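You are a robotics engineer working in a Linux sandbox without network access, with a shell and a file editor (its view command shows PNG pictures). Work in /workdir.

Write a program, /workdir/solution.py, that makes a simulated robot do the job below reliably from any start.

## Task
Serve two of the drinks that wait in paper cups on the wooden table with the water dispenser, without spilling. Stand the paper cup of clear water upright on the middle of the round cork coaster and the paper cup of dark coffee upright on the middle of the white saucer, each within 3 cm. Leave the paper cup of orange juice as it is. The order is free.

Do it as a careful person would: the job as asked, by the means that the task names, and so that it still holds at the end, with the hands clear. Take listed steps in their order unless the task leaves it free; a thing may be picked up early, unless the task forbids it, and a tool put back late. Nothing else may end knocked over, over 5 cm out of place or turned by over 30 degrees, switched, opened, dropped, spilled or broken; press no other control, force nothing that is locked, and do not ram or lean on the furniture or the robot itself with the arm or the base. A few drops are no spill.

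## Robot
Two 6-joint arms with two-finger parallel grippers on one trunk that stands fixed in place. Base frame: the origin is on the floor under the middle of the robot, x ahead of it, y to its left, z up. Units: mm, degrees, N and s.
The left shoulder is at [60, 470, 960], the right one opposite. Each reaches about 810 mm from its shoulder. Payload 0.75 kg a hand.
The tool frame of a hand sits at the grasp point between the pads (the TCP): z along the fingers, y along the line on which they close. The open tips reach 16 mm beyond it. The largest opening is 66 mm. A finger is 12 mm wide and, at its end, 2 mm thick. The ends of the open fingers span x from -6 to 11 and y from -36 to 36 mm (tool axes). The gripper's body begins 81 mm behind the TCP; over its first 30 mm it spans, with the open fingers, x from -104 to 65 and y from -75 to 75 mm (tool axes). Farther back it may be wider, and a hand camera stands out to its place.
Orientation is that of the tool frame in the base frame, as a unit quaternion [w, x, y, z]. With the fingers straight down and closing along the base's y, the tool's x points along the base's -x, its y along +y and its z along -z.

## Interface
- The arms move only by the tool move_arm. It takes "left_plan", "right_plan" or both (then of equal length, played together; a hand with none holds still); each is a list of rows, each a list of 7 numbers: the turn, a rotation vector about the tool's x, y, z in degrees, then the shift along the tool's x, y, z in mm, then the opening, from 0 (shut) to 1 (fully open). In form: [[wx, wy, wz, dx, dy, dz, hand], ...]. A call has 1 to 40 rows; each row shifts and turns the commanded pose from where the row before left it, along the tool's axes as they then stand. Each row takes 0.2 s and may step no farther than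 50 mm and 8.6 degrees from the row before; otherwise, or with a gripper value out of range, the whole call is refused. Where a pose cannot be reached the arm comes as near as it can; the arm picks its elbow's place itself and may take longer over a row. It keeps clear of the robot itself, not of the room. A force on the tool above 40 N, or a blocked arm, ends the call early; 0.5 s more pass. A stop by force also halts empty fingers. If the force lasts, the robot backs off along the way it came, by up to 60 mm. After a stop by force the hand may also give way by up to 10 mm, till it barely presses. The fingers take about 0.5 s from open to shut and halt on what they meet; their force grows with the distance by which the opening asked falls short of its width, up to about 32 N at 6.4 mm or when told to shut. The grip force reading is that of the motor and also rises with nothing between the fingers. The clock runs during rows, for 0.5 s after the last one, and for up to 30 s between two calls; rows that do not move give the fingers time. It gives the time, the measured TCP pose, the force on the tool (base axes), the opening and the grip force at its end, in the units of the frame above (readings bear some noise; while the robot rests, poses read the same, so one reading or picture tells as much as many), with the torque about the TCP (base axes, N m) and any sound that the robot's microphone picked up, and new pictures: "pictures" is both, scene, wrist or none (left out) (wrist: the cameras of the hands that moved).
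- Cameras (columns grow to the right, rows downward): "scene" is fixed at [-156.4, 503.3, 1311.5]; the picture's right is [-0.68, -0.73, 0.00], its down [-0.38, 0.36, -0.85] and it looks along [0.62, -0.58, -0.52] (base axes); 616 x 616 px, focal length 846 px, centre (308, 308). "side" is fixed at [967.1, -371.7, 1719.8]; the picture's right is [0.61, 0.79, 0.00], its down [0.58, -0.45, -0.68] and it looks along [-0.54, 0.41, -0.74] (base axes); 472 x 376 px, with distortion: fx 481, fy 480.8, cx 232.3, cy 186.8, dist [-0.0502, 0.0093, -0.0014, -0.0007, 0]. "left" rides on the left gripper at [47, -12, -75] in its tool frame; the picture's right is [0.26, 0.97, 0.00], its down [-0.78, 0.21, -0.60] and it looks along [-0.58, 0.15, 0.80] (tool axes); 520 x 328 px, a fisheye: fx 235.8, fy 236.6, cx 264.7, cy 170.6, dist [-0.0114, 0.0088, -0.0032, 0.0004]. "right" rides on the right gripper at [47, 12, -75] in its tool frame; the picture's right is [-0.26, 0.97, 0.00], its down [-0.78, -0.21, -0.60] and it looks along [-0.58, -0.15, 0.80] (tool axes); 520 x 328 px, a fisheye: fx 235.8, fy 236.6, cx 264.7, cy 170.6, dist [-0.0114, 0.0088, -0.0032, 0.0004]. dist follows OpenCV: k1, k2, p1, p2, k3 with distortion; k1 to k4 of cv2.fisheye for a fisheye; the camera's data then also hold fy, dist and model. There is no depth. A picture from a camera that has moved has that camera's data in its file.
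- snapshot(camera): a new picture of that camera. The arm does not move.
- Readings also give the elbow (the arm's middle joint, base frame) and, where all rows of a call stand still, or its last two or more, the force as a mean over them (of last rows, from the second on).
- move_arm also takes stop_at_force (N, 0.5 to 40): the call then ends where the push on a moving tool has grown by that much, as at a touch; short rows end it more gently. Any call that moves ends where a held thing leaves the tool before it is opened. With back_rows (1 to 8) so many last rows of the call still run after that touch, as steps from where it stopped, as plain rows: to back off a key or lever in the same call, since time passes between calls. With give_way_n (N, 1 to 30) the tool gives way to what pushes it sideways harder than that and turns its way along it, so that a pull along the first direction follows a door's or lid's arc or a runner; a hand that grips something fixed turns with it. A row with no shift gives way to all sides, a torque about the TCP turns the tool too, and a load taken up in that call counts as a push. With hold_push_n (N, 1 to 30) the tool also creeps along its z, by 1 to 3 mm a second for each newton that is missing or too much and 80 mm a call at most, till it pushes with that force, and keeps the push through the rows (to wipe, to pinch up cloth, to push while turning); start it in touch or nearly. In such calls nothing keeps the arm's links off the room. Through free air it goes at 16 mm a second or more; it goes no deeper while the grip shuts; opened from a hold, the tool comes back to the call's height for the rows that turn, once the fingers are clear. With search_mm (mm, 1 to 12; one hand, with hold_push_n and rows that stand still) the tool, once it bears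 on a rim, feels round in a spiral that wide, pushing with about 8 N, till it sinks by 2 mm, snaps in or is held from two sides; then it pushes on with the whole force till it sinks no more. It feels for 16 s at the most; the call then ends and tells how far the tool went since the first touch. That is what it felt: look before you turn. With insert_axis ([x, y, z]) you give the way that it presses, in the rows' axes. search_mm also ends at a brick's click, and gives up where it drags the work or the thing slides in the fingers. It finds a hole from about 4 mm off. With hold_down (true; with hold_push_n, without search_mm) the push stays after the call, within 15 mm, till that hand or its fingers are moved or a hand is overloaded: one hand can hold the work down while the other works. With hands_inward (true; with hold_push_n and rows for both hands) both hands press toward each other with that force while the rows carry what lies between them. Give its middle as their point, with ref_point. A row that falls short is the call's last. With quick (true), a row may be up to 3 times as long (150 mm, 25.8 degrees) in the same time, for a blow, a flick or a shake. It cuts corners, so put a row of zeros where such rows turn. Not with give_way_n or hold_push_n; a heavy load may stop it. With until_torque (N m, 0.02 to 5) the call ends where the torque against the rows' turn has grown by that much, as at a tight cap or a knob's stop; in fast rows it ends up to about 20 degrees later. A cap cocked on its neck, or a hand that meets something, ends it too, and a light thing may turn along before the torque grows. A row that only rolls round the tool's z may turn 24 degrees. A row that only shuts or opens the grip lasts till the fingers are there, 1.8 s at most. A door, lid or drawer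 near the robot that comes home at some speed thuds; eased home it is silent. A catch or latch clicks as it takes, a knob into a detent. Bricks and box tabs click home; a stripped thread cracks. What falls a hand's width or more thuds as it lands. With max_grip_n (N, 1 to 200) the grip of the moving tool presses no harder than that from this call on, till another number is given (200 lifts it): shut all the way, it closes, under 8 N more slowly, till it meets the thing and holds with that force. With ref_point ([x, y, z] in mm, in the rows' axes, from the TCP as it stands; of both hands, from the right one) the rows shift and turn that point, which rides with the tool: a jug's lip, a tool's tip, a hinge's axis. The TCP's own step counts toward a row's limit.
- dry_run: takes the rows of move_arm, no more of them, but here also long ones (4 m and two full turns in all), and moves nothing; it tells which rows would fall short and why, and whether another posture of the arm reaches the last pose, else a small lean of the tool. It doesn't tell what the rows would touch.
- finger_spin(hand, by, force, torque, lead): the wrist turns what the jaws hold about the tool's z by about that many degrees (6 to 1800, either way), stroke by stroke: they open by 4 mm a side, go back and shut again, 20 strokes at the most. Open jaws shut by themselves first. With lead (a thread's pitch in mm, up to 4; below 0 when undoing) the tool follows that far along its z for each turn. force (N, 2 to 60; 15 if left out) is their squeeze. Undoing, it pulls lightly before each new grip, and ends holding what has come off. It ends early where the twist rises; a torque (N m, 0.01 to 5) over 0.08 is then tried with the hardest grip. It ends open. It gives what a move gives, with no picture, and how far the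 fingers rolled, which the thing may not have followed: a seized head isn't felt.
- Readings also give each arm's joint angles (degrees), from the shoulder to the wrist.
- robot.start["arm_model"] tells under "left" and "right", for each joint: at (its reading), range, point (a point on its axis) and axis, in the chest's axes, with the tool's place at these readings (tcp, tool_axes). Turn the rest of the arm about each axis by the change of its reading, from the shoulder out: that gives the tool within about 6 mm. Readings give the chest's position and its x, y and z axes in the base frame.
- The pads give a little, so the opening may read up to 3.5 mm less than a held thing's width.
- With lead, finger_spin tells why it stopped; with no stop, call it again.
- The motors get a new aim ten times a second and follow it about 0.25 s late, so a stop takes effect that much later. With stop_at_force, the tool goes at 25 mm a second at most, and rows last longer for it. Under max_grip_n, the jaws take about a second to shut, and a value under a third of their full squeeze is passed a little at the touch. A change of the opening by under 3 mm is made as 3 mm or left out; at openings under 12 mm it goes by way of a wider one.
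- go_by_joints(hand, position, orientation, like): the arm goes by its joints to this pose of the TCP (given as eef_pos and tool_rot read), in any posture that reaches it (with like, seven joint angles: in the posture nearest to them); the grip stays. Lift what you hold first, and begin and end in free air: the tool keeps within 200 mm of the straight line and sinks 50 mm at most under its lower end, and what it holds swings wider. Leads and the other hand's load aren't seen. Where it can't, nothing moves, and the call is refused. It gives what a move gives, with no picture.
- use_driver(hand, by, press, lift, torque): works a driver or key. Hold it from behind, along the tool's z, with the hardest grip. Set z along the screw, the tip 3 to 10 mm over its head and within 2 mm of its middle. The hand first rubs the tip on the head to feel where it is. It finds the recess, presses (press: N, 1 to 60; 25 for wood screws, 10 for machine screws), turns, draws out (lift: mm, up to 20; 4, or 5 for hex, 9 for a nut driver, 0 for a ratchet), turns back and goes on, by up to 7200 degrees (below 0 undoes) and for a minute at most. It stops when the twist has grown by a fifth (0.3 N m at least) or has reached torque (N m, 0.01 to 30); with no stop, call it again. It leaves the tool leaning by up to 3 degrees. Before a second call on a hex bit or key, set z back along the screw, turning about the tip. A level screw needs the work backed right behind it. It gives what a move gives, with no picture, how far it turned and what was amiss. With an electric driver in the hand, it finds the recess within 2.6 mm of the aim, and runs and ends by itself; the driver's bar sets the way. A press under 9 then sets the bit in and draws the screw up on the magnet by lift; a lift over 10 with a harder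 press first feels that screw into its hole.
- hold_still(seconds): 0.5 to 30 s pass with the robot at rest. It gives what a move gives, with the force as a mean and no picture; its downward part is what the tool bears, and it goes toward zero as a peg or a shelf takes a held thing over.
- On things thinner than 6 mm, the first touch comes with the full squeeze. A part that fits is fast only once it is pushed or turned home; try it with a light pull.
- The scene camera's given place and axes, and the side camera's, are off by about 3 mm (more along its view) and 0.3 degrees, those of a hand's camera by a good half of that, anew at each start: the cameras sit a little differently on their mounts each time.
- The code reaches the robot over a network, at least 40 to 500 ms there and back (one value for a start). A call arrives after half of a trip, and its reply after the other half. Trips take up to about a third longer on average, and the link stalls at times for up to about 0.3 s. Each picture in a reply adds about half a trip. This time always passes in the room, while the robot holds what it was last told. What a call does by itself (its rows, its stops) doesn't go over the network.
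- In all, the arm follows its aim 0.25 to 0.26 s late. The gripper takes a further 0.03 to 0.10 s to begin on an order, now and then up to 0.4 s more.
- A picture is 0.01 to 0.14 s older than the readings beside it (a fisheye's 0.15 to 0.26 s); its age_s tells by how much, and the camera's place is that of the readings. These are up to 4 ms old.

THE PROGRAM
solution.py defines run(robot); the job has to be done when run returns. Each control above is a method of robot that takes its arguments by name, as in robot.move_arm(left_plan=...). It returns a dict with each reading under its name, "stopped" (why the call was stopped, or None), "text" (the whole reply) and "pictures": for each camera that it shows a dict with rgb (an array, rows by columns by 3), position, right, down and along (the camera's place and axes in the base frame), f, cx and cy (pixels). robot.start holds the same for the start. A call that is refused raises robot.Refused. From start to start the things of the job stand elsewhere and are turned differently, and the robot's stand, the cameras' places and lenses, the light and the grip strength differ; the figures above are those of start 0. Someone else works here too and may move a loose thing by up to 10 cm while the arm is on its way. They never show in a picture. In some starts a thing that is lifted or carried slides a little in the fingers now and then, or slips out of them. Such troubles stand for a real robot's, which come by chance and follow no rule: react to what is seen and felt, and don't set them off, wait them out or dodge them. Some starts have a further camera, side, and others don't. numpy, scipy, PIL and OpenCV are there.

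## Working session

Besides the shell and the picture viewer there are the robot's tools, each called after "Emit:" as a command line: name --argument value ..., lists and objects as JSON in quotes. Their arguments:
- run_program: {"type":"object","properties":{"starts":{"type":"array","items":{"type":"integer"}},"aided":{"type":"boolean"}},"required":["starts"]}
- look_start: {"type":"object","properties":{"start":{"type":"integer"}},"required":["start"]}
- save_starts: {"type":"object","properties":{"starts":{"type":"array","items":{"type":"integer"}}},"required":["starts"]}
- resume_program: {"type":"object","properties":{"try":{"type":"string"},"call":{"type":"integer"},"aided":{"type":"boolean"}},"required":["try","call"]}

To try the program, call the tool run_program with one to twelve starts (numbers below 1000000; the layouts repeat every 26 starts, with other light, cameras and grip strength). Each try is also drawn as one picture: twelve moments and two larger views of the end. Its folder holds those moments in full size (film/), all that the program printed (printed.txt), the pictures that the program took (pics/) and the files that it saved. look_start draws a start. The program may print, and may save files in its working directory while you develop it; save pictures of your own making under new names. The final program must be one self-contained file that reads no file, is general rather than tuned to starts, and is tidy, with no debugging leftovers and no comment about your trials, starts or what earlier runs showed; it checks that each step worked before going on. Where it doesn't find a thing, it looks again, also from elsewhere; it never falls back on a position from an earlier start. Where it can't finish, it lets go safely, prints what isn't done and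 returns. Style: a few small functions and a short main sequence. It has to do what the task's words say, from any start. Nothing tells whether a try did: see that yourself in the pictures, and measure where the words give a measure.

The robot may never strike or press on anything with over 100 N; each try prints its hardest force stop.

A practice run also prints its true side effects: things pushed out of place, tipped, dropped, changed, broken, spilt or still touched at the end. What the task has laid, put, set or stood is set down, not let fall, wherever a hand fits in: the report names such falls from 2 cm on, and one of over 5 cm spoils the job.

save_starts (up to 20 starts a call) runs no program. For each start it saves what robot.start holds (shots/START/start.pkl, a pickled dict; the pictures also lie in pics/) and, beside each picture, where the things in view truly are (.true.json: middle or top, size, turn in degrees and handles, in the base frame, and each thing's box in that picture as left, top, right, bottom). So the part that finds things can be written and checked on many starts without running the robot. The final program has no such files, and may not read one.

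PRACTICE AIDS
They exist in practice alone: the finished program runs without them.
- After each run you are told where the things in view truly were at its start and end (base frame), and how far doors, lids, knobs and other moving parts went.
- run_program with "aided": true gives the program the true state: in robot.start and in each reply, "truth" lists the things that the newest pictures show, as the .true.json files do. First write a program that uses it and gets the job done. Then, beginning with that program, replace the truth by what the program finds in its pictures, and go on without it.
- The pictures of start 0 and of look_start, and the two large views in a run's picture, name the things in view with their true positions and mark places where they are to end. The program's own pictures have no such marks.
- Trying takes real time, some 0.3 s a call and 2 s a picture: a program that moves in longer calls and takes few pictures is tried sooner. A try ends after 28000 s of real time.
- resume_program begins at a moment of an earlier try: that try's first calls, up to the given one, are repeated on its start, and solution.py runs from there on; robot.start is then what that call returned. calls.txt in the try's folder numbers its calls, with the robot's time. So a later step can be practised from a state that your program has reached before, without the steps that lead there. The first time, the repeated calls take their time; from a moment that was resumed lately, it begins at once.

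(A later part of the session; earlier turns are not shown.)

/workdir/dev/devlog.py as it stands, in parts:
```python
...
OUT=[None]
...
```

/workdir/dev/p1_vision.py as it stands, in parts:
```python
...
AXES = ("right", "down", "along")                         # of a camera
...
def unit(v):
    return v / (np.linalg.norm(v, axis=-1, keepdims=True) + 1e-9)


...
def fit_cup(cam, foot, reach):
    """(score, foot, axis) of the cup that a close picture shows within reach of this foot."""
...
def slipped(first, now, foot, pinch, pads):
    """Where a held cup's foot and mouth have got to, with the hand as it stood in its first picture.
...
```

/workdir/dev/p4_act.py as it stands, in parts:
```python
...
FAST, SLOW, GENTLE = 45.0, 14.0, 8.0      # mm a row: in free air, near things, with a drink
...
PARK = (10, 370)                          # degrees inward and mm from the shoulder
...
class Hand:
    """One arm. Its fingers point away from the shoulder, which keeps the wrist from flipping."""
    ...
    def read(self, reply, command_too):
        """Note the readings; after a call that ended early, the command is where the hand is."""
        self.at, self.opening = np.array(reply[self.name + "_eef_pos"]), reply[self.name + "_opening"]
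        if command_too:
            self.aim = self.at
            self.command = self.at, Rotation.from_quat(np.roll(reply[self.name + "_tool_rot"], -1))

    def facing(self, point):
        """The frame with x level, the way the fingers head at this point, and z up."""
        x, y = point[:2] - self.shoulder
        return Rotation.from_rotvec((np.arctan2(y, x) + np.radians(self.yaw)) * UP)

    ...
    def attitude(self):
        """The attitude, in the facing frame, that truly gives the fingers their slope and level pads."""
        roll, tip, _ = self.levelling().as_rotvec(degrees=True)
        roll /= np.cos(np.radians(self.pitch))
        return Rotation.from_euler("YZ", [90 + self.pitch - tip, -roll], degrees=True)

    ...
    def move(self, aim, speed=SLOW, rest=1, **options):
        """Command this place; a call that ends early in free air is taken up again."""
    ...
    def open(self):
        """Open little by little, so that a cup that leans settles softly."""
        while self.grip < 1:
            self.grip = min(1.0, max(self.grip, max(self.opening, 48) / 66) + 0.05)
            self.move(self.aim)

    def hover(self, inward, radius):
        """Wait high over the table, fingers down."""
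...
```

```bash
cd /workdir; cat dev/exp3.py; cat runs/013_start32/printed.txt | head -60; python dev/digest.py runs/015_* runs/014_start4* runs/016* 2>&1 | cut -c1-250; ls runs/012_start32 runs/013_start32; grep -h 'TRUE' runs/015_start43/log.txt | cut -c1-100 | head -60
```

```text
"""Cycles of grasp, carry, set down at a given pinch height; logs the true slide and tilt."""
from p4_act import *
import p4_act, devlog
recs=[]
def run(robot, PITCH, H, DEPTH, N=8, GRIP=6.0, LIFT=31):
    spy=devlog.Spy(robot)
    try: body(spy,PITCH,H,DEPTH,N,GRIP,LIFT)
    except Trouble as t: print('trouble',t)
    finally: spy.save(); import pickle; pickle.dump(recs,open('recs.pkl','wb'))
def body(robot,PITCH,H,DEPTH,N,GRIP,LIFT):
    hands={n:Hand(robot,n) for n in('left','right')}; table=Table(robot); survey(table,hands)
    hand=hands['left']; xy=table.things['coffee']; foot=at_height(xy,TABLE); hand.pitch=PITCH
    def true():
        T=[t for t in robot.calls[-1][2]['truth'] if t['name']=='paper cup' and 'centre' in t]
        if not T: return np.zeros(3),-1
        t=min(T,key=lambda t:dist(t['centre'],hand.at)); return np.array(t['centre'],float),t.get('tilt')
    def station(back,h,depth):
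        axis=finger_axis(hand.shoulder,foot,hand.pitch)
        return foot+h*UP+depth*unit(axis*[1,1,0])-back*axis
    hand.move(at_height(station(STANDOFF,36,0)[:2],OVERHEAD),FAST); hand.move(station(STANDOFF,36,0))
    for back,reach in((120,48),(80,15),(45,9),(22,6),(0,6)):
        foot=hand.sight_cup(foot,reach)
        for _ in range(3 if back<45 else 0):
            aside=hand.facing(hand.at).inv().apply(foot-hand.at)[1]
            if abs(aside)>1.5: hand.steer(hand.at+hand.facing(hand.at).apply([0,aside,0]))
        hand.steer(station(back,min(H,36),DEPTH))
    foot=hand.sight_cup(foot,6,False)
    if N==0:
        for _ in range(4):
            if np.linalg.norm(station(0,H,DEPTH)-hand.at)>2.5: hand.steer(station(0,H,DEPTH),GENTLE)
        hand.grip=0.0; o=[]
        for g in np.arange(3,12.1,0.5):
            hand.move(hand.aim,rest=18 if g==3 else 6,max_grip_n=float(g)); r=robot.calls[-1][2]
            o.append('%.1f:%.1f'%(g,hand.opening))
            if 'crack' in r['text']: o.append('CRACK'); break
        print(' '.join(o))
    for cyc in range(N):
        for _ in range(4):
            if np.linalg.norm(station(0,H,DEPTH)-hand.at)>2.5: hand.steer(station(0,H,DEPTH),GENTLE)
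        hand.grip=0.0; hand.move(hand.aim,rest=10,max_grip_n=GRIP)
        rel=hand.facing(hand.at).inv().apply(hand.at-foot)
        c0,t0=true(); a0=hand.at.copy(); off0=hand.facing(a0).inv().apply(c0-a0); out=[]; op=hand.opening; recs.append(('first',hand.view(),foot.copy(),hand.at.copy()))
        def note():
            c,t=true(); d=hand.facing(hand.at).inv().apply(c-hand.at)-off0
            if t>3 or d[2]<-3 or (cyc%5==0 and len(out)==2): recs.append(('now',hand.view(),d,t,hand.at.copy()))
            out.append('%+d/%+d/%d'%(round(d[0]),round(d[2]),t)); return d,t
        for _ in range(3):
            if a0[2]+LIFT-hand.at[2]>3: hand.steer(a0+LIFT*UP,GENTLE)
        note()
        side=hand.facing(a0).apply([-20,70,0])
        for tgt in (side,0*side):
            hand.steer(at_height((a0+tgt)[:2],hand.at[2]),GENTLE); d,t=note()
        if t>40: print(cyc,'rel',rel.round(),'open',op,out,'TIPPED'); return
        for _ in range(12):
            c,t=true(); gap=hand.at[2]+d[2]-a0[2]
            if gap<-1.5: break
            hand.steer(at_height(a0[:2],hand.at[2]-max(3,0.6*(gap-2))),GENTLE)
        note()
        robot.move_arm(left_plan=[[0]*6+[float(g)] for g in np.repeat(np.arange(hand.opening-4,66,3.2)/66,3)]+[[0]*6+[1.0]]*2); hand.grip=1.0; hand.move(hand.aim,rest=0)
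        if max(int(o.split('/')[2]) for o in out)>4 or min(int(o.split('/')[1]) for o in out)<-4 or cyc==N-1: print(cyc,'rel',rel.round(),' '.join(out),'end',true()[1])
        foot=foot+true()[0]-c0
        foot=hand.sight_cup(foot,6,False)
[260.2 102.3 819.2] [138.2   7.8   0.1]
50 0 [(-60, 762), (-45, 762), (-30, 779), (-15, 788), (0, 788), (15, 788), (30, 814), (50, 820), (70, 828)]
50 -8 [(-60, 762), (-45, 762), (-30, 768), (-15, 781), (0, 782), (15, 801), (30, 811), (50, 814), (70, 824)]
50 8 [(-60, 762), (-45, 762), (-30, 788), (-15, 794), (0, 794), (15, 794), (30, 816), (50, 824), (70, 831)]
44 0 [(-60, 762), (-45, 777), (-30, 792), (-15, 794), (0, 794), (15, 798), (30, 820), (50, 824), (70, 829)]
54 0 [(-60, 762), (-45, 762), (-30, 769), (-15, 782), (0, 784), (15, 784), (30, 811), (50, 816), (70, 826)]
== runs/015_start41 The coffee is on the saucer. | The water is on the coaster.
   PLAN [coffee, left, 38, [510., 240.], water, left, 44, [484.5, -43.3], coffee, left, 38, [382.3, 66.5]]
     ! #26 t40.6 L 20 ['heard: crack']
     fits [0.8, 0.75, 0.72, 0.81, 0.71, 0.48] match min None slid [] open [] tilt 2
   PLAN [water, left, 44, [489.6, -44.9], coffee, left, 38, [377.8, 63.2]]
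     ! #86 t117.6 L 2 ['heard: crack']
      disc 0.44 seen-guess [ 3.9 1.7 -1.5]
     fits [0.75, 0.73, 0.7, 0.84, 0.65, 0.56] match min None slid [] open [] tilt 3
   PLAN [coffee, left, 38, [377.4, 63.4]]
      disc 0.49 seen-guess [ 4.4 8.7 -0.8]
     fits [0.52, 0.52, 0.53, 0.54, 0.5, 0.45] match min None slid [] open [] tilt 1
   PLAN []
== runs/015_start43 Moving the water: the cup meets something on its way down. | Not done: can't find the water.
   PLAN [coffee, left, 38, [327.3, 115.6], water, left, 38, [550., 40.], water, right, 38, [ 537.5, -101.3]]
     ! #24 t40.6 L 11 ['heard: crack']
      disc 0.47 seen-guess [-5.4 4.5 0.4]
     fits [0.8, 0.76, 0.73, 0.79, 0.68, 0.52] match min None slid [] open [] tilt 3
   PLAN [water, left, 38, [550., 40.], water, right, 38, [ 537.7, -101.4]]
     fits [0.82, 0.8, 0.73, 0.71, 0.64, 0.62] match min None slid [] open [] tilt 2
   PLAN [water, right, 38, [ 537.8, -101.5]]
      disc 0.12 seen-guess [-0.3 3.9 2.5]
     ! #195 t289.3 R  ["right hand out of reach, approached as far as the arm can: row 1 (row 1: the arm can't take that pose from this posture; short by 0.0 mm and 3.0 degrees)"]
     fits [0.67, 0.72, 0.7, 0.76, 0.63, 0.6] match min None slid [] open [] tilt 114
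== runs/014_start41 The coffee is on the saucer. | The water is on the coaster.
   PLAN [coffee, left, 38, [510., 240.], water, left, 44, [484.5, -43.3], coffee, left, 38, [381.2, 66. ]]
     fits [0.8, 0.76, 0.72, 0.83, 0.72, 0.48] match min None slid [] open [] tilt 0
   PLAN [water, left, 44, [488.7, -42.4], coffee, left, 38, [376.8, 63.1]]
      disc 0.30 seen-guess [ 8.9 4.1 -2.5]
     fits [0.75, 0.73, 0.69, 0.82, 0.63, 0.53] match min None slid [] open [] tilt 9
   PLAN [coffee, left, 38, [377.4, 64.1]]
      disc 0.47 seen-guess [ 8. 7.5 -4.9]
     fits [0.79, 0.76, 0.71, 0.83, 0.7, 0.48] match min None slid [] open [] tilt 1
   PLAN []
== runs/014_start43 The coffee is on the saucer. | The water is on the coaster.
   PLAN [coffee, left, 38, [327.2, 115.6], water, left, 38, [550., 40.], water, right, 38, [ 537.4, -101.3]]
      disc 0.46 seen-guess [-3.1 8. -0.7]
     fits [0.8, 0.73, 0.72, 0.88, 0.68, 0.51] match min None slid [] open [] tilt 2
   PLAN [water, left, 38, [550., 40.], water, right, 38, [ 537.6, -101.5]]
     fits [0.81, 0.8, 0.74, 0.73, 0.65, 0.61] match min None slid [] open [] tilt 2
   PLAN [water, right, 38, [ 537.8, -101.5]]
      disc 0.44 seen-guess [ 3.5 4.1 -3.4]
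     fits [0.67, 0.7, 0.68, 0.74, 0.61, 0.61] match min None slid [] open [] tilt 5
   PLAN []
== runs/016_start41 /2 -3/-2/0 end tilt 0 | 3 rel [ 1.  1. 48.] open 50.8 +0/+1/1 +0/+1/1 +0/+0/1 -1/+2/0 end tilt 0 | 4 rel [-3. -1. 45.] open 51.0 +0/+0/1 +1/+0/1 +0/+0/1 -1/+2/0 end tilt 0 | 5 rel [ 2. -1. 51.] open 51.4 +0/+0/1 -2/-1/3 -2/-2/4 -4
     fits [0.77, 0.72, 0.72, 0.77, 0.66, 0.52, 0.56, 0.55, 0.56, 0.57, 0.61, 0.61, 0.71, 0.63] match min None slid [] open [] tilt 12
== runs/016_start43 +0/2 +0/+2/0 end tilt 0 | 3 rel [ 2. -0. 50.] open 52.4 +0/-1/1 -1/+0/1 +1/+0/2 +0/+0/1 end tilt 0 | 4 rel [-1.  1. 47.] open 52.2 +0/+1/1 +0/+0/1 -2/+0/1 -1/+3/0 end tilt 0 | 5 rel [ 2. -1. 51.] open 52.2 +0/+0/1 -1/-1/1 -1/-2/3 
     fits [0.76, 0.69, 0.88, 0.83, 0.7, 0.55, 0.51, 0.6, 0.53, 0.61, 0.52, 0.59, 0.61, 0.6] match min None slid [] open [] tilt 8
runs/012_start32:
calls.txt
film
film.png
printed.txt
solution.py

runs/013_start32:
calls.txt
film
film.png
printed.txt
solution.py
        TRUE paper cup [584.0, 57.0, 790.0] tilt 0 | paper cup [503.0, 196.0, 790.0] tilt 0 | saucer
        TRUE paper cup [502.0, 194.0, 790.0] tilt 0
        TRUE paper cup [500.0, 196.0, 815.0] tilt 1
#25        TRUE paper cup [500.0, 197.0, 815.0] tilt 1
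        TRUE paper cup [499.0, 195.0, 830.0] tilt 1
        TRUE paper cup [503.0, 193.0, 834.0] tilt 1
        TRUE paper cup [424.0, 151.0, 842.0] tilt 0
#31        TRUE paper cup [423.0, 151.0, 842.0] tilt 0
        TRUE paper cup [334.0, 109.0, 844.0] tilt 0
  look side:#37        TRUE paper cup [333.0, 109.0, 844.0] tilt 0
        TRUE paper cup [333.0, 109.0, 845.0] tilt 0
        TRUE paper cup [338.0, 108.0, 835.0] tilt 2
        TRUE paper cup [337.0, 110.0, 816.0] tilt 3
#45        TRUE paper cup [337.0, 111.0, 816.0] tilt 3
        TRUE paper cup [336.0, 112.0, 807.0] tilt 3
#47        TRUE paper cup [336.0, 113.0, 807.0] tilt 3
        TRUE paper cup [335.0, 113.0, 803.0] tilt 2
#49        TRUE paper cup [335.0, 113.0, 802.0] tilt 2
        TRUE paper cup [334.0, 114.0, 798.0] tilt 2
        TRUE paper cup [335.0, 111.0, 796.0] tilt 0
#53        TRUE paper cup [336.0, 111.0, 796.0] tilt 0
        TRUE paper cup [336.0, 110.0, 796.0] tilt 0 | saucer [338.0, 114.0, 760.0] tilt 0
        TRUE paper cup [336.0, 109.0, 796.0] tilt 0
        TRUE drip grille [869.0, -96.0, 776.0] tilt 1 | drip tray [869.0, -96.0, 767.0] tilt 0
        TRUE water dispenser [946.0, -18.0, 933.0] tilt 0
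        TRUE folding chair [460.0, -260.0, 356.0] tilt 0
        TRUE paper cup [585.0, 56.0, 790.0] tilt 0
        TRUE paper cup [581.0, 59.0, 792.0] tilt 0
        TRUE paper cup [582.0, 56.0, 815.0] tilt 1
#88        TRUE paper cup [582.0, 56.0, 816.0] tilt 1
        TRUE paper cup [585.0, 55.0, 821.0] tilt 1
#90        TRUE paper cup [585.0, 55.0, 822.0] tilt 1
        TRUE paper cup [564.0, 37.0, 827.0] tilt 0
#92        TRUE paper cup [563.0, 37.0, 827.0] tilt 0
  look scene:#93        TRUE paper cup [563.0, 36.0, 827.0] tilt 0
        TRUE paper cup [559.0, 37.0, 826.0] tilt 1
        TRUE paper cup [562.0, 34.0, 831.0] tilt 1
        TRUE paper cup [559.0, 35.0, 818.0] tilt 2
#101        TRUE paper cup [559.0, 35.0, 817.0] tilt 2
        TRUE paper cup [557.0, 36.0, 804.0] tilt 2
        TRUE paper cup [556.0, 37.0, 795.0] tilt 2
        TRUE paper cup [556.0, 38.0, 790.0] tilt 1
        TRUE paper cup [559.0, 36.0, 790.0] tilt 0
        TRUE paper cup [560.0, 36.0, 790.0] tilt 0
        TRUE paper cup [561.0, 36.0, 790.0] tilt 0
        TRUE paper cup [560.0, 37.0, 790.0] tilt 0
        TRUE paper cup [556.0, 32.0, 790.0] tilt 0
        TRUE paper cup [559.0, 35.0, 813.0] tilt 0
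#149        TRUE paper cup [559.0, 35.0, 815.0] tilt 0
        TRUE paper cup [562.0, 38.0, 824.0] tilt 0
        TRUE paper cup [551.0, -35.0, 810.0] tilt 111
        TRUE paper cup [537.0, -112.0, 814.0] tilt 112
  look side:#162        TRUE paper cup [537.0, -112.0, 815.0] tilt 112
        TRUE paper cup [537.0, -113.0, 815.0] tilt 112
        TRUE paper cup [541.0, -111.0, 805.0] tilt 114
        TRUE paper cup [538.0, -112.0, 800.0] tilt 114
        TRUE paper cup [543.0, -44.0, 796.0] tilt 105 | coaster [540.0, -99.0, 753.0] tilt 0
        TRUE paper cup [542.0, -44.0, 795.0] tilt 104 | coaster [539.0, -99.0, 753.0] tilt 0
        TRUE paper cup [539.0, -46.0, 794.0] tilt 101 | coaster [535.0, -102.0, 753.0] tilt 0
        TRUE paper cup [540.0, -44.0, 796.0] tilt 100
```

```bash
cd /workdir; cat runs/036_start100002/pics/039_right.json; echo; cat dev/t_slip5.py; grep -h -B3 -A3 'slide -1[0-9]' runs/032_start43/log.txt | cut -c1-200 | head -60
```

```text
{"position": [417.6, 4.0, 840.9], "right": [-0.6376, 0.7368, 0.2247], "down": [0.2014, -0.1221, 0.9718], "along": [0.7435, 0.665, -0.0705], "f": 235.8, "cx": 264.7, "cy": 170.6, "fy": 236.6, "dist": [-0.0114, 0.0088, -0.0032, 0.0004], "model": "fisheye", "age_s": 0.188}
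"""Replay recorded holds through slipped_foot."""
import devlog; devlog.OUT[0]=open('/dev/null','w')
from p4_act import *
import pickle,sys,re
for d in sys.argv[1:]:
    C=pickle.load(open(d+'/log.pkl','rb')); L=open(d+'/log.txt').read(); hold=None; print(d)
    rel=[np.array(list(map(float,m.split()))) for m in re.findall(r'grasp rel \[([^\]]*)\]',L)]
    for name,k,r in C[1:]:
        if name=='move_arm':
            h='left' if 'left_plan' in k else 'right'; g=k[h+'_plan'][-1][-1]; at=np.array(r[h+'_eef_pos'])
            if k.get('max_grip_n')==GRIP_N: hold='new'; o=[]
            elif g>0 and hold: print('  ',' '.join(o)); hold=None
        if name=='snapshot' and hold and k['camera']==h:
            cam=r['pictures'][h]; sh=np.array([60,470 if h=='left' else -470]); F=Rotation.from_rotvec(np.arctan2(*(at[:2]-sh)[::-1])*UP)
            T=[t for t in r['truth'] if t['name']=='paper cup' and 'centre' in t]; t=min(T,key=lambda t:dist(t['centre'],at))
            if hold=='new': first,pinch,F0=cam,at,F; foot=at-F.apply(rel.pop(0)); hold='on'; continue
            f=slipped_foot(first,cam,foot,pinch,F0.apply([0,1,0]))
            o.append('%.1f(%d/%d)'%(f[2]-foot[2],t['centre'][2]-790,t.get('tilt',-1)))
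  look side:#184    saucer [332.6 124.2] 0.61;    coaster [539.3 -98.5] 0.73;    coffee [332.1 114.2] 0.7;    juice [588. 415.] 0.62;
#185 t278.6 R 18 rows d [ 30.7 -55.7 -44.9] at [ 549.2 -111.   849.7] open 56.3 3.1 F [ 9.9  7.3 -9.3] j456 [ 0.4 -2.4  0. ]  
        TRUE paper cup [551.0, -102.0, 828.0] tilt 18
#186  slip match 0.93 slide -15.09 swing -16.7 lean -16.6 open 56.3 place [555.4 -91.5 786.4]
  look scene:#187        TRUE paper cup [551.0, -103.0, 827.0] tilt 18
    saucer [327.3 115.4] 0.79;    coaster [ 538.7 -102.1] 0.67;    coffee [326.2 111.8] 0.85;    juice [583.  414.8] 0.85;
  look side:#188    saucer [332.9 118.8] 0.74;    coffee [332.3 114.2] 0.67;    juice [587.8 415.7] 0.62;
#189        TRUE paper cup [550.0, -102.0, 828.0] tilt 18
  slip match 0.92 slide -15.48 swing -16.6 lean -16.3 open 56.3 place [555.2 -91.5 785.9]
  disc 0.21 seen-guess [ 4.9  4.1 -3.2]
  look scene:#190    saucer [327.3 115.4] 0.79;    coaster [ 538.6 -102.4] 0.67;    coffee [326.2 111.8] 0.85;    juice [583.2 414.6] 0.85;
  look side:#191        TRUE paper cup [551.0, -103.0, 828.0] tilt 18
--
#193 t285.7 R 6 rows d [ 11.1   2.  -15.9] at [ 533.2 -122.2  851.9] open 55.3 3.9 F [13.5 11.  -9. ] j456 [ 0.1 -4.4  0.7]  
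        TRUE paper cup [535.0, -113.0, 830.0] tilt 18
#194        TRUE paper cup [534.0, -113.0, 830.0] tilt 18
  slip match 0.92 slide -15.61 swing -16.7 lean -16.4 open 55.3 place [ 539.2 -102.6  788. ]
  level 48.0
#195 t291.8 R 24 rows d [12.5  1.4 11.2] at [ 531.3 -119.9  855.4] open 55.3 3.5 F [-14.2 -11.3   0.4] j456 [ 0.8 16.1  0.2]  
        TRUE paper cup [530.0, -115.0, 832.0] tilt 6
#196  slip match 0.92 slide -15.64 swing -16.7 lean -4.6 open 55.3 place [ 525.8 -108.4  788.4]
  level 48.0
#197 t294.5 R 7 rows d [ 0.4 -1.9 22.2] at [ 542.1 -113.   836.2] open 55.3 3.4 F [-13.9  -9.9   2.7] j456 [ 0.3 15.9  0.3]  
        TRUE paper cup [540.0, -108.0, 813.0] tilt 6
#198  slip match 0.93 slide -15.20 swing -16.0 lean -3.4 open 55.3 place [ 535.7 -102.6  769.5]
#199 t296.6 R 4 rows d [ 1.6 -0.6  6.1] at [ 544.1 -111.6  830.8] open 55.3 3.2 F [-12.6  -8.    3.6] j456 [ 0.3 15.6  0.3]  
        TRUE paper cup [542.0, -107.0, 807.0] tilt 6
#200  slip match 0.93 slide -14.94 swing -15.5 lean -3.0 open 55.3 place [ 537.3 -101.5  764.3]
#201 t298.6 R 3 rows d [ 1.3 -0.5  2.9] at [ 545.3 -111.8  828.2] open 55.3 2.9 F [-14.2  -9.4   2.5] j456 [ 0.5 15.4  0. ]  
        TRUE paper cup [543.0, -107.0, 805.0] tilt 6
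#202        TRUE paper cup [544.0, -107.0, 805.0] tilt 6
  slip match 0.93 slide -14.83 swing -15.3 lean -2.9 open 55.3 place [ 538.3 -101.8  761.8]
#203 t300.4 R 3 rows d [1.8 0.3 2.4] at [ 546.7 -111.   826. ] open 55.3 2.7 F [-11.3  -8.9   4.4] j456 [ 0.3 15.2  0.2]  
        TRUE paper cup [545.0, -106.0, 803.0] tilt 6
#204  slip match 0.93 slide -14.83 swing -15.3 lean -3.0 open 55.3 place [ 539.9 -101.   759.6]
#205 t302.4 R 3 rows d [3.1 0.6 1.3] at [ 548.3 -110.4  826.9] open 55.3 3.0 F [ 0.  -1.   4.7] j456 [ 0.2 14.5  0.4]  
        TRUE paper cup [547.0, -105.0, 803.0] tilt 6
#206        TRUE paper cup [546.0, -105.0, 803.0] tilt 6
  slip match 0.93 slide -14.88 swing -15.4 lean -3.6 open 55.3 place [542.1 -99.9 760.5]
#207 t304.5 R 4 rows d [ 4.9  1.  -0.3] at [ 545.2 -112.2  821.9] open 55.3 3.3 F [6.  3.2 2.4] j456 [ 0.  13.6  0.6]  
        TRUE paper cup [543.0, -107.0, 798.0] tilt 6
#208  slip match 0.94 slide -14.89 swing -15.4 lean -3.5 open 55.3 place [ 538.8 -101.8  755.5]
#209 t306.4 R 3 rows d [2.1 0.7 2.2] at [ 545.3 -111.9  821.5] open 55.3 3.4 F [5.6 2.2 3.4] j456 [-0.2 12.9  0.8]  
        TRUE paper cup [543.0, -106.0, 798.0] tilt 6
#210  slip match 0.93 slide -14.76 swing -14.8 lean -3.3 open 55.3 place [ 538.8 -101.7  755.2]
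#211 t308.3 R 3 rows d [2.1 0.5 2.1] at [ 545.3 -111.7  821.3] open 55.3 3.0 F [2.1 0.5 5.1] j456 [-0.3 12.6  0.9]  
        TRUE paper cup [543.0, -106.0, 798.0] tilt 5
#212  slip match 0.93 slide -14.56 swing -14.0 lean -2.7 open 55.3 place [ 538.2 -101.9  755.1]
#213 t311.3 R 3 rows d [0. 0. 0.] at [ 545.2 -110.8  821. ] open 58.9 1.8 F [-4.  -1.1  0. ] j456 [ 0.4 12.6  0.3]  
        TRUE paper cup [548.0, -102.0, 796.0] tilt 0
#214 t312.7 R 3 rows d [0. 0. 0.] at [ 545.5 -110.9  821.2] open 62.3 0.9 F [ 1.4  2.4 -1.6] j456 [ 0.  12.5  0.5]  
```

```bash
cd /workdir; python - <<'E'
import glob,re,numpy as np
# per-hold sequences of (slide, lean) in all logged runs since the present grasp
for d in sorted(glob.glob('runs/02[4-9]_*')+glob.glob('runs/03[0-3]_*')):
    try: L=open(d+'/log.txt').read().split('\n')
    except: continue
    seq=[];out=[]
    for l in L+['  error']:
        if l.startswith('  error') or ' error ' in l:
            if seq and min(s for s,_ in seq)<-3: out.append(seq)
            seq=[]
        m=re.search(r'slide ([\d.-]+) swing ([\d.-]+)',l)
        if m: seq.append((float(m[1]),float(m[2])))
    for s in out: print(d[5:],' '.join('%d/%d'%(round(a),round(b)) for a,b in s))
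E
```

```text
024_start26 1/-1 -5/-2 -5/-2 -5/-2 -5/-3 -5/-3 -5/-3 -5/-3 -5/-2 -5/-2 -5/-2 -5/-2 -5/-1
024_start26 0/-2 0/-2 0/-2 -9/-4 -9/-4 -9/-4 -9/-4 -9/-4 -9/-4 -9/-4 -9/-4 -9/-4 -9/-4 -9/-4 -9/-4 -9/-2
024_start36 -11/0 -13/-2 -14/-2 -14/-2 -14/-1 -14/-1 -14/-1 -14/-1 -13/-2 -13/-2 -13/-2 -13/-2 -13/-2 -13/-1 -12/-1
024_start43 -8/-4 -8/-4 -8/-5 -8/-5 -8/-5 -8/-5 -8/-5 -8/-5 -8/-4 -8/-4 -8/-4 -8/-4 -8/-2
025_start26 0/0 0/0 0/0 -7/-2 -6/-2 -6/-2 -6/-2 -6/-2 -7/-2 -7/-2 -7/-2 -7/-2 -6/-2 -6/-2 -5/-1
025_start26 0/-1 0/-2 0/-2 -13/-16 -13/-16 -13/-15 -13/-15 -13/-14 -13/-14 -13/-14 -13/-15 -13/-14 -13/-14 -9/-13
025_start36 0/0 0/0 0/0 -6/-4 -6/-4 -6/-4 -6/-4 -6/-3 -6/-3 -6/-3 -6/-3 -6/-3 -6/-3 -6/-3 -3/-2
025_start41 -8/-3 -8/-4 -8/-4 -8/-4 -8/-3 -8/-2 -8/-2 -8/-2 -8/-2 -8/-2 -8/-2 -8/-2 -8/-1 -4/-1
025_start41 -10/-10 -10/-10 -10/-10 -14/-13 -14/-13 -14/-13 -14/-13 -14/-12 -14/-12 -14/-12 -14/-12 -14/-12 -14/-12 -14/-11 -13/-10
025_start41 -1/-1 -1/-2 -1/-2 -1/-2 -6/-7 -6/-7 -6/-7 -9/-11 -7/-7 -7/-7 -7/-7 -7/-7 -7/-8 -7/-7 -6/-8 -2/-9
026_start29 -15/-6 -15/-6 -15/-6 -15/-6 -15/-6 -15/-6 -15/-6 -15/-6 -15/-6 -15/-6 -15/-6 -15/-6 -15/-6 -15/-6 -15/-7 -15/-8
026_start43 0/-1 0/-1 -1/-3 -6/-6 -6/-6 -6/-6 -6/-6 -6/-5 -6/-4 -9/-6 -9/-6 -9/-6 -9/-6 -8/-4
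027_start29 0/-2 0/-2 0/-2 0/-3 -12/-4 -12/-4 -13/-4 -13/-4 -13/-4 -13/-4 -12/-4 -12/-3 -12/-3 -12/-1
027_start84 -9/-1 -9/-1 -9/-1 -9/-1 -9/-1 -9/-1 -9/-1 -9/-1 -9/-1 -9/-1 -9/-1 -9/1
028_start110 0/0 0/0 -3/-5 -3/-5 -3/-5 -3/-5 -3/-5 -3/-5 -3/-4 -3/-4 -3/-4 -3/-4 -3/-4 -3/-4 -3/-3 -3/-2
028_start110 -4/2 -4/2 -4/2 -4/1 -4/1 -4/1 -4/2 -4/2 -4/2 -4/3 -4/3 -4/2 -4/2 -2/2
028_start84 -7/-1 -7/-1 -7/-1 -6/-1 -6/-1 -6/-1 -7/-1 -7/-1 -7/-1 -7/-1 -7/-1 -6/0 -5/2
029_start84 0/0 -8/0 -8/0 -8/0 -8/0 -8/0 -8/0 -8/0 -8/0 -8/0 -8/0 -8/1 -9/3
030_start110 -4/3 -4/3 -6/5 -5/4 -5/4 -5/4 -6/5 -6/5 -6/6 -6/6 -6/6 -5/5
031_start54 -4/-8 -9/-8 -9/-8 -10/-9 -10/-9 -10/-9 -9/-8 -9/-7 -9/-7 -9/-7 -9/-7 -9/-7 -9/-7 -9/-7 -7/-7
031_start56 -2/2 -2/1 -12/-4 -15/-6 -15/-6 -15/-6 -15/-6 -15/-6 -16/-5 -16/-5 -16/-5 -16/-5 -15/-5 -15/-4 -15/-3
031_start57 -7/-12 -7/-12 -7/-12 -7/-13 -7/-13 -7/-13 -7/-13 -7/-11 -7/-11 -7/-11 -7/-11 -7/-11 -6/-11 -7/-11 -5/-10
031_start62 0/0 0/0 -7/-1 -7/-1 -7/-1 -7/-1 -7/-1 -7/-1 -7/-1 -7/-1 -7/-1 -7/-1 -7/-1 -7/-1 -7/0 -4/3
031_start62 -9/-10 -9/-11 -9/-11 -9/-12 -9/-12 -9/-12 -9/-11 -9/-11 -9/-10 -9/-10 -9/-10 -9/-11 -9/-10 -9/-10 -4/-9
031_start63 -6/0 -6/-1 -6/-1 -6/-1 -6/-1 -6/0 -6/0 -6/0 -6/1 -6/3
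031_start63 0/0 0/-1 -7/-4 -7/-4 -7/-5 -7/-5 -7/-4 -7/-4 -7/-4 -7/-4 -7/-4 -7/-4 -7/-3 -7/-2
032_start29 0/-1 0/-2 0/-2 0/-2 0/-2 0/-2 0/-2 -6/-1 -6/-1 -6/-1 -6/0 -6/2
032_start43 0/-1 -8/-4 -8/-5 -8/-6 -8/-6 -8/-6 -8/-5 -8/-5 -8/-4 -8/-4 -8/-4 -7/-3 -5/-1
032_start43 0/-1 0/-1 0/-2 -15/-17 -15/-17 -16/-17 -16/-17 -15/-16 -15/-16 -15/-15 -15/-15 -15/-15 -15/-15 -15/-15 -15/-14
032_start54 0/-1 -4/-5 -4/-5 -10/-11 -10/-12 -10/-12 -10/-11 -10/-10 -10/-10 -10/-10 -10/-10 -9/-10 -9/-10 -9/-9 -7/-9
032_start56 -15/1 -15/-1 -15/-1 -15/-1 -15/-1 -15/-1 -15/-1 -15/-1 -15/-1 -15/0 -15/0 -15/2
032_start62 -10/-11 -10/-11 -10/-11 -15/-16 -15/-16 -15/-16 -15/-15 -19/-17 -18/-17 -18/-17 -18/-16 -18/-16 -18/-16 -17/-11
033_start141 -3/-4 -3/-4 -4/-5 -3/-6 -3/-6 -3/-6 -4/-6 -4/-4 -4/-3 -4/-2 -4/-3 -4/-3 -3/-2 -2/-5
033_start145 -6/5 -6/4 -6/4 -6/4 -6/4 -6/6 -6/6 -6/7 -6/7 -6/7 -6/7 -6/7 -6/6 -3/6
033_start145 0/-1 1/-2 -9/-4 -9/-4 -9/-4 -9/-4 -9/-4 -9/-3 -9/-3 -9/-3 -9/-3 -9/-3 -9/-2 -9/-2 -9/-2 -4/-5
033_start150 -9/-6 -9/-6 -9/-6 -9/-6 -9/-6 -9/-6 -9/-6 -9/-6 -9/-5 -9/-5 -9/-6 -8/-4
033_start150 -14/2 -15/1 -15/1 -15/1 -15/1 -15/1 -15/1 -20/3 -20/5
033_start150 -15/-1 -16/-2 -16/-2 -16/-1 -16/-1 -16/-1 -16/-1 -16/-1 -16/-2 -16/-2 -16/-2 -16/-2 -15/0
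033_start154 0/-2 0/-2 0/-2 -6/-9 -6/-9 -6/-9 -6/-8 -6/-8 -6/-7 -6/-7 -6/-7 -6/-7 -6/-7 -6/-7 -5/-7 -3/-6
```

```bash
cd /workdir; cat > dev/t_big.py <<'E'
import sys; sys.path.append('/workdir/dev')
import devlog; devlog.OUT[0]=open('/dev/null','w')
from p4_act import *
import json
def load(d,n,h='right'):
    c=json.load(open(f'{d}/pics/{n:03d}_{h}.json')); c={k:(np.array(v) if isinstance(v,list) else v) for k,v in c.items()}
    c['rgb']=cv2.imread(f'{d}/pics/{n:03d}_{h}.png')[...,::-1].copy(); return c
def tcp(c,h='right'):
    s=1 if h=='right' else -1
    T=np.array([[-0.26*s,0.97,0],[-0.78,-0.21*s,-0.6],[-0.58,-0.15*s,0.8]]); B=np.array([c[a] for a in AXES])
    R=B.T@np.linalg.inv(T.T); return c['position']-R@[47,12*s,-75],R
if __name__=='__main__':
    d='runs/036_start100002'
    for n in (30,34,36,39):
        c=load(d,n); p,R=tcp(c); s,f,a=fit_cup(c,p+[3,3,-47],9); fw=unit(R[:,2]*[1,1,0])
        print(n,'score %.2f'%s,'tcp',p,'foot-tcp fwd %.1f up %.1f'%((f-p)@fw,(f-p)[2]),'axis fwd %.1f'%np.degrees(a@fw),'pitch %.1f'%np.degrees(np.arcsin(-R[2,2])))
    first=load(d,34); p,R=tcp(first); s,f,a=fit_cup(first,p+[3,3,-47],9)
    devlog.OUT[0]=sys.stdout
    for n in (36,39,41,44,49,60,91):
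        print(n,end=''); slipped(first,load(d,n),f,p,R[:,1]); print()
E
python dev/t_big.py
```

```text
30 score 0.53 tcp [482.5  61.7 795.4] foot-tcp fwd 5.0 up -45.9 axis fwd -1.1 pitch 39.0
34 score 0.39 tcp [481.9  64.  799.7] foot-tcp fwd -1.9 up -48.1 axis fwd 10.4 pitch 38.6
36 score 0.55 tcp [481.9  63.  821.3] foot-tcp fwd 20.0 up -64.4 axis fwd 3.6 pitch 39.5
39 score 0.41 tcp [482.6  64.1 828.7] foot-tcp fwd 5.1 up -52.0 axis fwd 6.6 pitch 39.5
36  slip match 0.98 slide 0.22 swing -0.5 
39  slip match 0.93 slide -0.70 swing -7.0 
41  slip match 0.53 slide -17.86 swing -27.5 
44  slip match 0.45 slide 9.19 swing 27.4 
49  slip match 0.51 slide 0.81 swing -8.4 
60  slip match 0.75 slide -24.11 swing -28.3 
91  slip match 0.57 slide -16.66 swing -22.2 
```

```bash
cd /workdir; cat > dev/t_stat.py <<'E'
import glob,re,numpy as np,sys
np.set_printoptions(suppress=True,precision=2,linewidth=200)
rows=[]
for d in sorted(sum([glob.glob(p) for p in sys.argv[1:]],[])):
    try: L=open(d+'/log.txt').read().split('\n')
    except: continue
    seq=[];rel=None;at=None;meta=None;pitch=None;closing=False
    for l in L+['  grasp rel [0 0 0]']:
        m=re.search(r"PLAN \[Move\(cup='(\w+)', hand='(\w+)', pitch=([\d.]+)",l)
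        if m: pitch=float(m[3]); cup=m[1]; hand=m[2]
        m=re.search(r'grasp rel \[([^\]]*)\]',l)
        if m:
            if seq: rows.append((d[5:],meta,seq))
            seq=[]; rel=np.array(m[1].split(),float); meta=dict(rel=rel,pitch=pitch,cup=cup,hand=hand,at0=at); closing=True
        m=re.search(r' at \[([^\]]*)\] open ([\d.]+)',l)
        if m: at=np.array(m[1].split(),float); op=float(m[2])
        if 'error' in l and closing: meta['dz']=at[2]-meta['at0'][2]; meta['dr']=np.hypot(at[0]-60,abs(at[1]-(470 if hand=='left' else -470)))-np.hypot(meta['at0'][0]-60,abs(meta['at0'][1]-(470 if hand=='left' else -470))); meta['op']=op; closing=False
        m=re.search(r'slide ([\d.-]+) swing ([\d.-]+)',l)
        if m: seq.append((float(m[1]),float(m[2]),op))
X=[]
for d,m,s in rows:
    s=np.array(s)
    if s[:,0].min()<-3:
        i=s[:-2,0].argmin()
        X.append([m['rel'][0]+m['dr'],m['rel'][2]+m['dz'],m['pitch'],m['op'],s[i,0],s[i,1],s[i,2]])
        print('%-14s %-6s %-5s'%(d,m['cup'],m['hand']),'x %.1f z %.1f (dz %.1f) pitch %d op %.1f | slide %.1f swing %.1f op %.1f'%(*X[-1][:2],m['dz'],*X[-1][2:]))
X=np.array(X); print(len(rows),'holds',len(X),'slid')
A=np.c_[np.ones(len(X)),X[:,0]+4.5,X[:,1]-47,X[:,2]-34,X[:,4]+9]
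c,*_=np.linalg.lstsq(A,X[:,5],rcond=None); r=X[:,5]-A@c
print('const,x,z,pitch,slide',c,'se',np.sqrt(np.diag(np.linalg.inv(A.T@A)))*r.std(),'res',r.std())
allz=np.array([[m['rel'][0]+m['dr'],m['rel'][2]+m['dz'],m['dz']] for d,m,s in rows]); print(allz.mean(0),allz.std(0),allz.min(0),allz.max(0))
E
python dev/t_stat.py 'runs/02[4-9]_*' 'runs/03[0-3]_*'
```

```text
024_start26    coffee left  x -1.3 z 49.9 (dz 0.3) pitch 39 op 52.8 | slide -5.4 swing -1.8 op 53.5
024_start26    water  left  x -2.2 z 53.0 (dz -0.9) pitch 39 op 52.1 | slide -9.5 swing -4.1 op 54.5
024_start36    coffee left  x -1.2 z 49.7 (dz 3.5) pitch 34 op 53.2 | slide -13.8 swing -0.8 op 54.0
024_start43    coffee left  x -6.3 z 48.3 (dz 0.6) pitch 34 op 52.8 | slide -8.5 swing -5.2 op 53.6
025_start26    coffee left  x -4.3 z 48.1 (dz 1.0) pitch 44 op 52.1 | slide -6.6 swing -1.8 op 53.5
025_start26    water  left  x -3.6 z 51.4 (dz 3.8) pitch 39 op 53.1 | slide -13.1 swing -16.1 op 53.5
025_start36    water  left  x -7.0 z 48.2 (dz 1.3) pitch 34 op 53.1 | slide -5.9 swing -3.8 op 51.9
025_start41    coffee left  x -3.4 z 50.1 (dz 3.8) pitch 34 op 53.1 | slide -8.3 swing -4.5 op 54.2
025_start41    water  left  x -2.2 z 52.2 (dz 4.6) pitch 34 op 53.3 | slide -14.2 swing -11.9 op 54.2
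025_start41    coffee left  x -3.5 z 49.4 (dz 1.5) pitch 34 op 52.7 | slide -8.6 swing -10.6 op 52.5
026_start29    coffee left  x -2.7 z 50.9 (dz -2.4) pitch 34 op 52.8 | slide -15.1 swing -6.5 op 54.1
026_start43    coffee left  x -1.5 z 50.0 (dz 3.2) pitch 39 op 52.8 | slide -8.9 swing -5.7 op 52.8
027_start29    coffee left  x -6.6 z 46.3 (dz 0.9) pitch 34 op 52.3 | slide -12.6 swing -4.2 op 53.8
027_start84    water  right x -2.8 z 50.5 (dz 3.0) pitch 34 op 53.1 | slide -9.3 swing -1.0 op 55.0
028_start110   water  right x -2.9 z 51.2 (dz 4.6) pitch 34 op 51.8 | slide -3.0 swing -4.3 op 51.8
028_start110   coffee left  x -2.1 z 49.6 (dz 2.3) pitch 44 op 52.8 | slide -4.3 swing 2.6 op 53.4
028_start84    coffee left  x -4.1 z 48.9 (dz 0.4) pitch 44 op 52.2 | slide -6.6 swing -0.7 op 53.8
029_start84    water  right x -2.4 z 51.0 (dz 3.6) pitch 34 op 53.4 | slide -8.4 swing 0.1 op 55.4
030_start110   coffee left  x -3.1 z 48.3 (dz 2.6) pitch 44 op 52.2 | slide -6.0 swing 5.7 op 53.1
031_start54    coffee left  x -3.1 z 49.0 (dz 2.9) pitch 34 op 52.4 | slide -9.6 swing -9.0 op 54.6
031_start56    water  left  x -2.6 z 52.9 (dz 4.1) pitch 44 op 52.9 | slide -15.5 swing -4.9 op 53.8
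031_start57    coffee left  x -2.3 z 50.0 (dz 3.8) pitch 39 op 51.5 | slide -7.5 swing -13.2 op 53.1
031_start62    coffee left  x -5.7 z 50.9 (dz 0.8) pitch 34 op 52.2 | slide -7.0 swing -1.3 op 53.6
031_start62    water  left  x -3.9 z 49.0 (dz -1.1) pitch 34 op 50.6 | slide -8.9 swing -11.9 op 52.9
031_start63    water  left  x -2.0 z 52.8 (dz 4.1) pitch 39 op 51.6 | slide -5.9 swing -0.1 op 54.6
031_start63    water  right x -2.5 z 50.6 (dz 3.8) pitch 34 op 52.2 | slide -6.8 swing -4.1 op 54.1
032_start29    water  left  x -3.9 z 52.7 (dz 5.0) pitch 39 op 54.2 | slide -6.2 swing -0.6 op 53.3
032_start43    coffee left  x -6.2 z 48.9 (dz 1.9) pitch 34 op 52.6 | slide -7.8 swing -5.5 op 54.0
032_start43    water  right x -2.3 z 52.9 (dz 3.9) pitch 34 op 54.3 | slide -15.6 swing -16.7 op 55.3
032_start54    coffee left  x -4.2 z 47.2 (dz 2.3) pitch 34 op 52.9 | slide -9.7 swing -11.6 op 53.8
032_start56    water  left  x -2.6 z 49.7 (dz 4.2) pitch 39 op 52.4 | slide -15.5 swing -0.1 op 54.8
032_start62    coffee left  x -5.2 z 48.1 (dz 2.4) pitch 34 op 50.8 | slide -18.6 swing -16.9 op 52.4
033_start141   coffee left  x -1.5 z 49.1 (dz 2.7) pitch 34 op 50.7 | slide -3.9 swing -2.3 op 53.0
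033_start145   coffee left  x -6.5 z 49.2 (dz 2.0) pitch 34 op 52.8 | slide -6.1 swing 7.1 op 54.2
033_start145   water  left  x -3.4 z 49.5 (dz 4.3) pitch 39 op 53.1 | slide -9.4 swing -2.6 op 54.9
033_start150   coffee left  x -3.9 z 48.3 (dz 2.8) pitch 39 op 52.8 | slide -9.3 swing -5.2 op 53.7
033_start150   water  left  x -3.7 z 49.5 (dz 2.7) pitch 34 op 53.5 | slide -15.1 swing 1.0 op 55.2
033_start150   water  right x -2.1 z 52.4 (dz 3.8) pitch 34 op 54.9 | slide -15.7 swing -1.2 op 56.0
033_start154   coffee left  x -7.2 z 50.0 (dz 1.4) pitch 34 op 52.4 | slide -6.3 swing -8.9 op 52.7
155 holds 39 slid
const,x,z,pitch,slide [-5.25  0.12 -0.07  0.35  0.52] se [1.78 0.58 0.56 0.24 0.21] res 4.995803224549961
[-3.46 49.88  2.88] [1.57 1.65 1.57] [-8.08 46.3  -2.4 ] [-0.85 54.8   5.9 ]
```

```bash
cd /workdir; cat dev/t_exit.py | head -40; cat > dev/t_land.py <<'E'
from p4_act import *
import re
def run(robot):
    hands={n:Hand(robot,n) for n in('left','right')}
    for h in hands.values(): h.hover(*PARK)
    hand=hands['left']; hand.pitch=34.0
    hand.move(np.array([330.,130,960]),FAST); hand.move(np.array([320.,120,900]))
    for y in (105,45,160):
      for pitch in (34.,39.,44.,50.):
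        o=[]
        for yaw in (8,0,-8,-16,-24,-32,-40,-48):
            g=copy.copy(hand); g.pitch,g.yaw=pitch,yaw
            rows=g.rows(np.array([310.,y,830]),200,0); 
            rows=rows if len(rows)<12 else None
            g=copy.copy(hand); g.pitch,g.yaw=pitch,yaw
            rows=[]
            pts=[np.array([310.,y,830])]+[np.array([x,y,800.]) for x in np.arange(300,195,-3.)]
            for p in pts:
                turn=g.facing(p)*g.attitude(); inv=g.command[1].inv()
                rows.append([*(inv*turn).as_rotvec(degrees=True).tolist(),*inv.apply(p-g.command[0]).tolist(),1.0]); g.command=p,turn
            t=robot.dry_run(left_plan=rows)['text']
            m=re.search(r"rows? (\d+)[^;\n]*?robot's body",t)
            if y==105 and pitch==34 and yaw in(0,-48): print(t[:600])
            o.append('%d:%s'%(yaw,'%d'%pts[int(m[1])-1][0] if m else ('ok' if 'short' not in t else '?')))
        print('y',y,'pitch',pitch,' '.join(o))
E
cat > solution.py <<'E'
import sys; sys.path.append('/workdir/dev')
from t_land import run
E
```

```text
"""For each hold: the true tilt along the way, the touch-down, and the way out (back, aside, height)."""
import sys,re
for d in sys.argv[1:]:
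    L=[re.sub(' +',' ',l.rstrip()).replace('[ ','[') for l in open(d+'/log.txt')]; st=None; print('==',d); tr=None
    def flush():
        if st: print(' grasp',g,'slide %.0f'%sl,'tilt max',max(T,default=0),'lev',lev,'| down',' '.join(dn[-4:]),'| out',' '.join(out),'| moved',mv[0],mv[-1])
    for l in L+['PLAN']:
        m=re.search(r'TRUE.*?paper cup \[([\d.-]+), ([\d.-]+), ([\d.]+)\] tilt (\d+)',l)
        if m: tr=[int(float(x)) for x in m.groups()]
        if 'grasp rel' in l: st='hold'; g=l[l.index('['):]; T=[]; dn=[]; out=[]; lev=[]; mv=[None]; sl=0
        elif l.startswith('PLAN'): flush(); st=None
        elif st:
            if m and st=='hold': T.append(tr[3])
            if m and st=='out' and abs(tr[0]-mv[0][0])+abs(tr[1]-mv[0][1])<40: mv.append(tr)
            k=re.search(r'slide ([\d.-]+).* lean ([\d.-]+) .*place \[\S+ \S+ ([\d.]+)',l)
            if k: dn.append('%d/%d(%.0f/%.0f)'%(tr[2]-790,tr[3],float(k[3])-750,float(k[2]))); sl=min(sl,float(k[1])); mv=[tr]
            k=re.search(r' level ([\d.]+)',l)
            if k: lev.append(round(float(k[1])))
            k=re.search(r'open ([\d.]+) [\d.]+ F',l)
            if k and dn and float(k[1])>60: st='out'
            k=re.search(r'foot-tcp \[(\S+) (\S+) ([\d.-]+)',l)
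            if k and st=='out': out.append('%.0f,%.0f,%.0f'%(float(k[1]),float(k[2]),-float(k[3])))
            if 'short' in l or 'stopped' in l or 'heard' in l: out.append('!'+l[l.index('j456')+18:][:90])
```

Emit:
run_program --starts '[100002]' --aided true

```text
start 100002: the program ran to its end; ended at 30 s after 100 calls; force stops 0; side effects: none; picture: runs/037_start100002/film.png
truly, at the start (base frame, mm): paper cup middle [475.0, 75.0, 790.0], turned -3.0 degrees; coaster top [376.0, 4.0, 756.0], turned 51.0 degrees; paper cup middle [398.0, 183.0, 790.0], turned 86.0 degrees; saucer top [267.0, 115.0, 756.0], turned -45.0 degrees; coaster middle [376.0, 4.0, 753.0], turned 51.0 degrees; saucer middle [267.0, 115.0, 760.0], turned -45.0 degrees; paper cup middle [521.0, 412.0, 790.0], turned -45.0 degrees; hot tap lever middle [763.0, -65.0, 913.0], turned to -0.0 degrees (shut 0.0, open 13.0)
truly, at the end (base frame, mm): paper cup middle [475.0, 75.0, 790.0], turned -3.0 degrees; coaster top [376.0, 4.0, 756.0], turned 51.0 degrees; paper cup middle [398.0, 183.0, 790.0], turned 86.0 degrees; saucer top [267.0, 115.0, 756.0], turned -45.0 degrees; saucer middle [267.0, 115.0, 760.0], turned -45.0 degrees; coaster middle [376.0, 4.0, 753.0], turned 51.0 degrees; paper cup middle [521.0, 412.0, 790.0], turned -45.0 degrees
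truly, parts that move: hot tap lever turns from 0 (shut) to 13 (open) degrees: -0 at the start, -0 to -0 on the way, -0 at the end
left hand would fall short: row 9, 10, 11, 12, 13, 14, 15, 16, 17, 18, 19, 20, 21, 22, 23, 24, 25, 26, 27, 28, 29, 30, 31, 32, 33, 34, 35, 36 (row 9: the arm would meet the robot's body; short by 4.0 mm and 0.0 degrees; no clear posture reaches the last pose from here)
left hand would fall short: row 29, 30, 31, 32, 33, 34, 35, 36 (row 29: the arm would meet the robot's body; short by 4.0 mm and 1.0 degrees; no clear posture reaches the last pose from here)
y 105 pitch 34.0 8:282 0:279 -8:273 -16:264 -24:255 -32:243 -40:228 -48:219
y 105 pitch 39.0 8:273 0:273 -8:267 -16:261 -24:252 -32:240 -40:228 -48:219
y 105 pitch 44.0 8:258 0:255 -8:252 -16:246 -24:237 -32:228 -40:225 -48:222
y 105 pitch 50.0 8:255 0:252 -8:249 -16:243 -24:237 -32:228 -40:225 -48:222
y 45 pitch 34.0 8:282 0:276 -8:270 -16:258 -24:249 -32:237 -40:222 -48:216
y 45 pitch 39.0 8:273 0:270 -8:264 -16:258 -24:246 -32:237 -40:222 -48:219
y 45 pitch 44.0 8:258 0:255 -8:249 -16:240 -24:234 -32:228 -40:222 -48:219
y 45 pitch 50.0 8:255 0:252 -8:246 -16:240 -24:231 -32:228 -40:225 -48:219
y 160 pitch 34.0 8:282 0:279 -8:276 -16:270 -24:258 -32:249 -40:237 -48:222
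y 160 pitch 39.0 8:273 0:273 -8:270 -16:264 -24:255 -32:246 -40:234 -48:222
y 160 pitch 44.0 8:261 0:258 -8:255 -16:249 -24:240 -32:231 -40:228 -48:222
y 160 pitch 50.0 8:258 0:252 -8:252 -16:246 -24:240 -32:231 -40:228 -48:222
```

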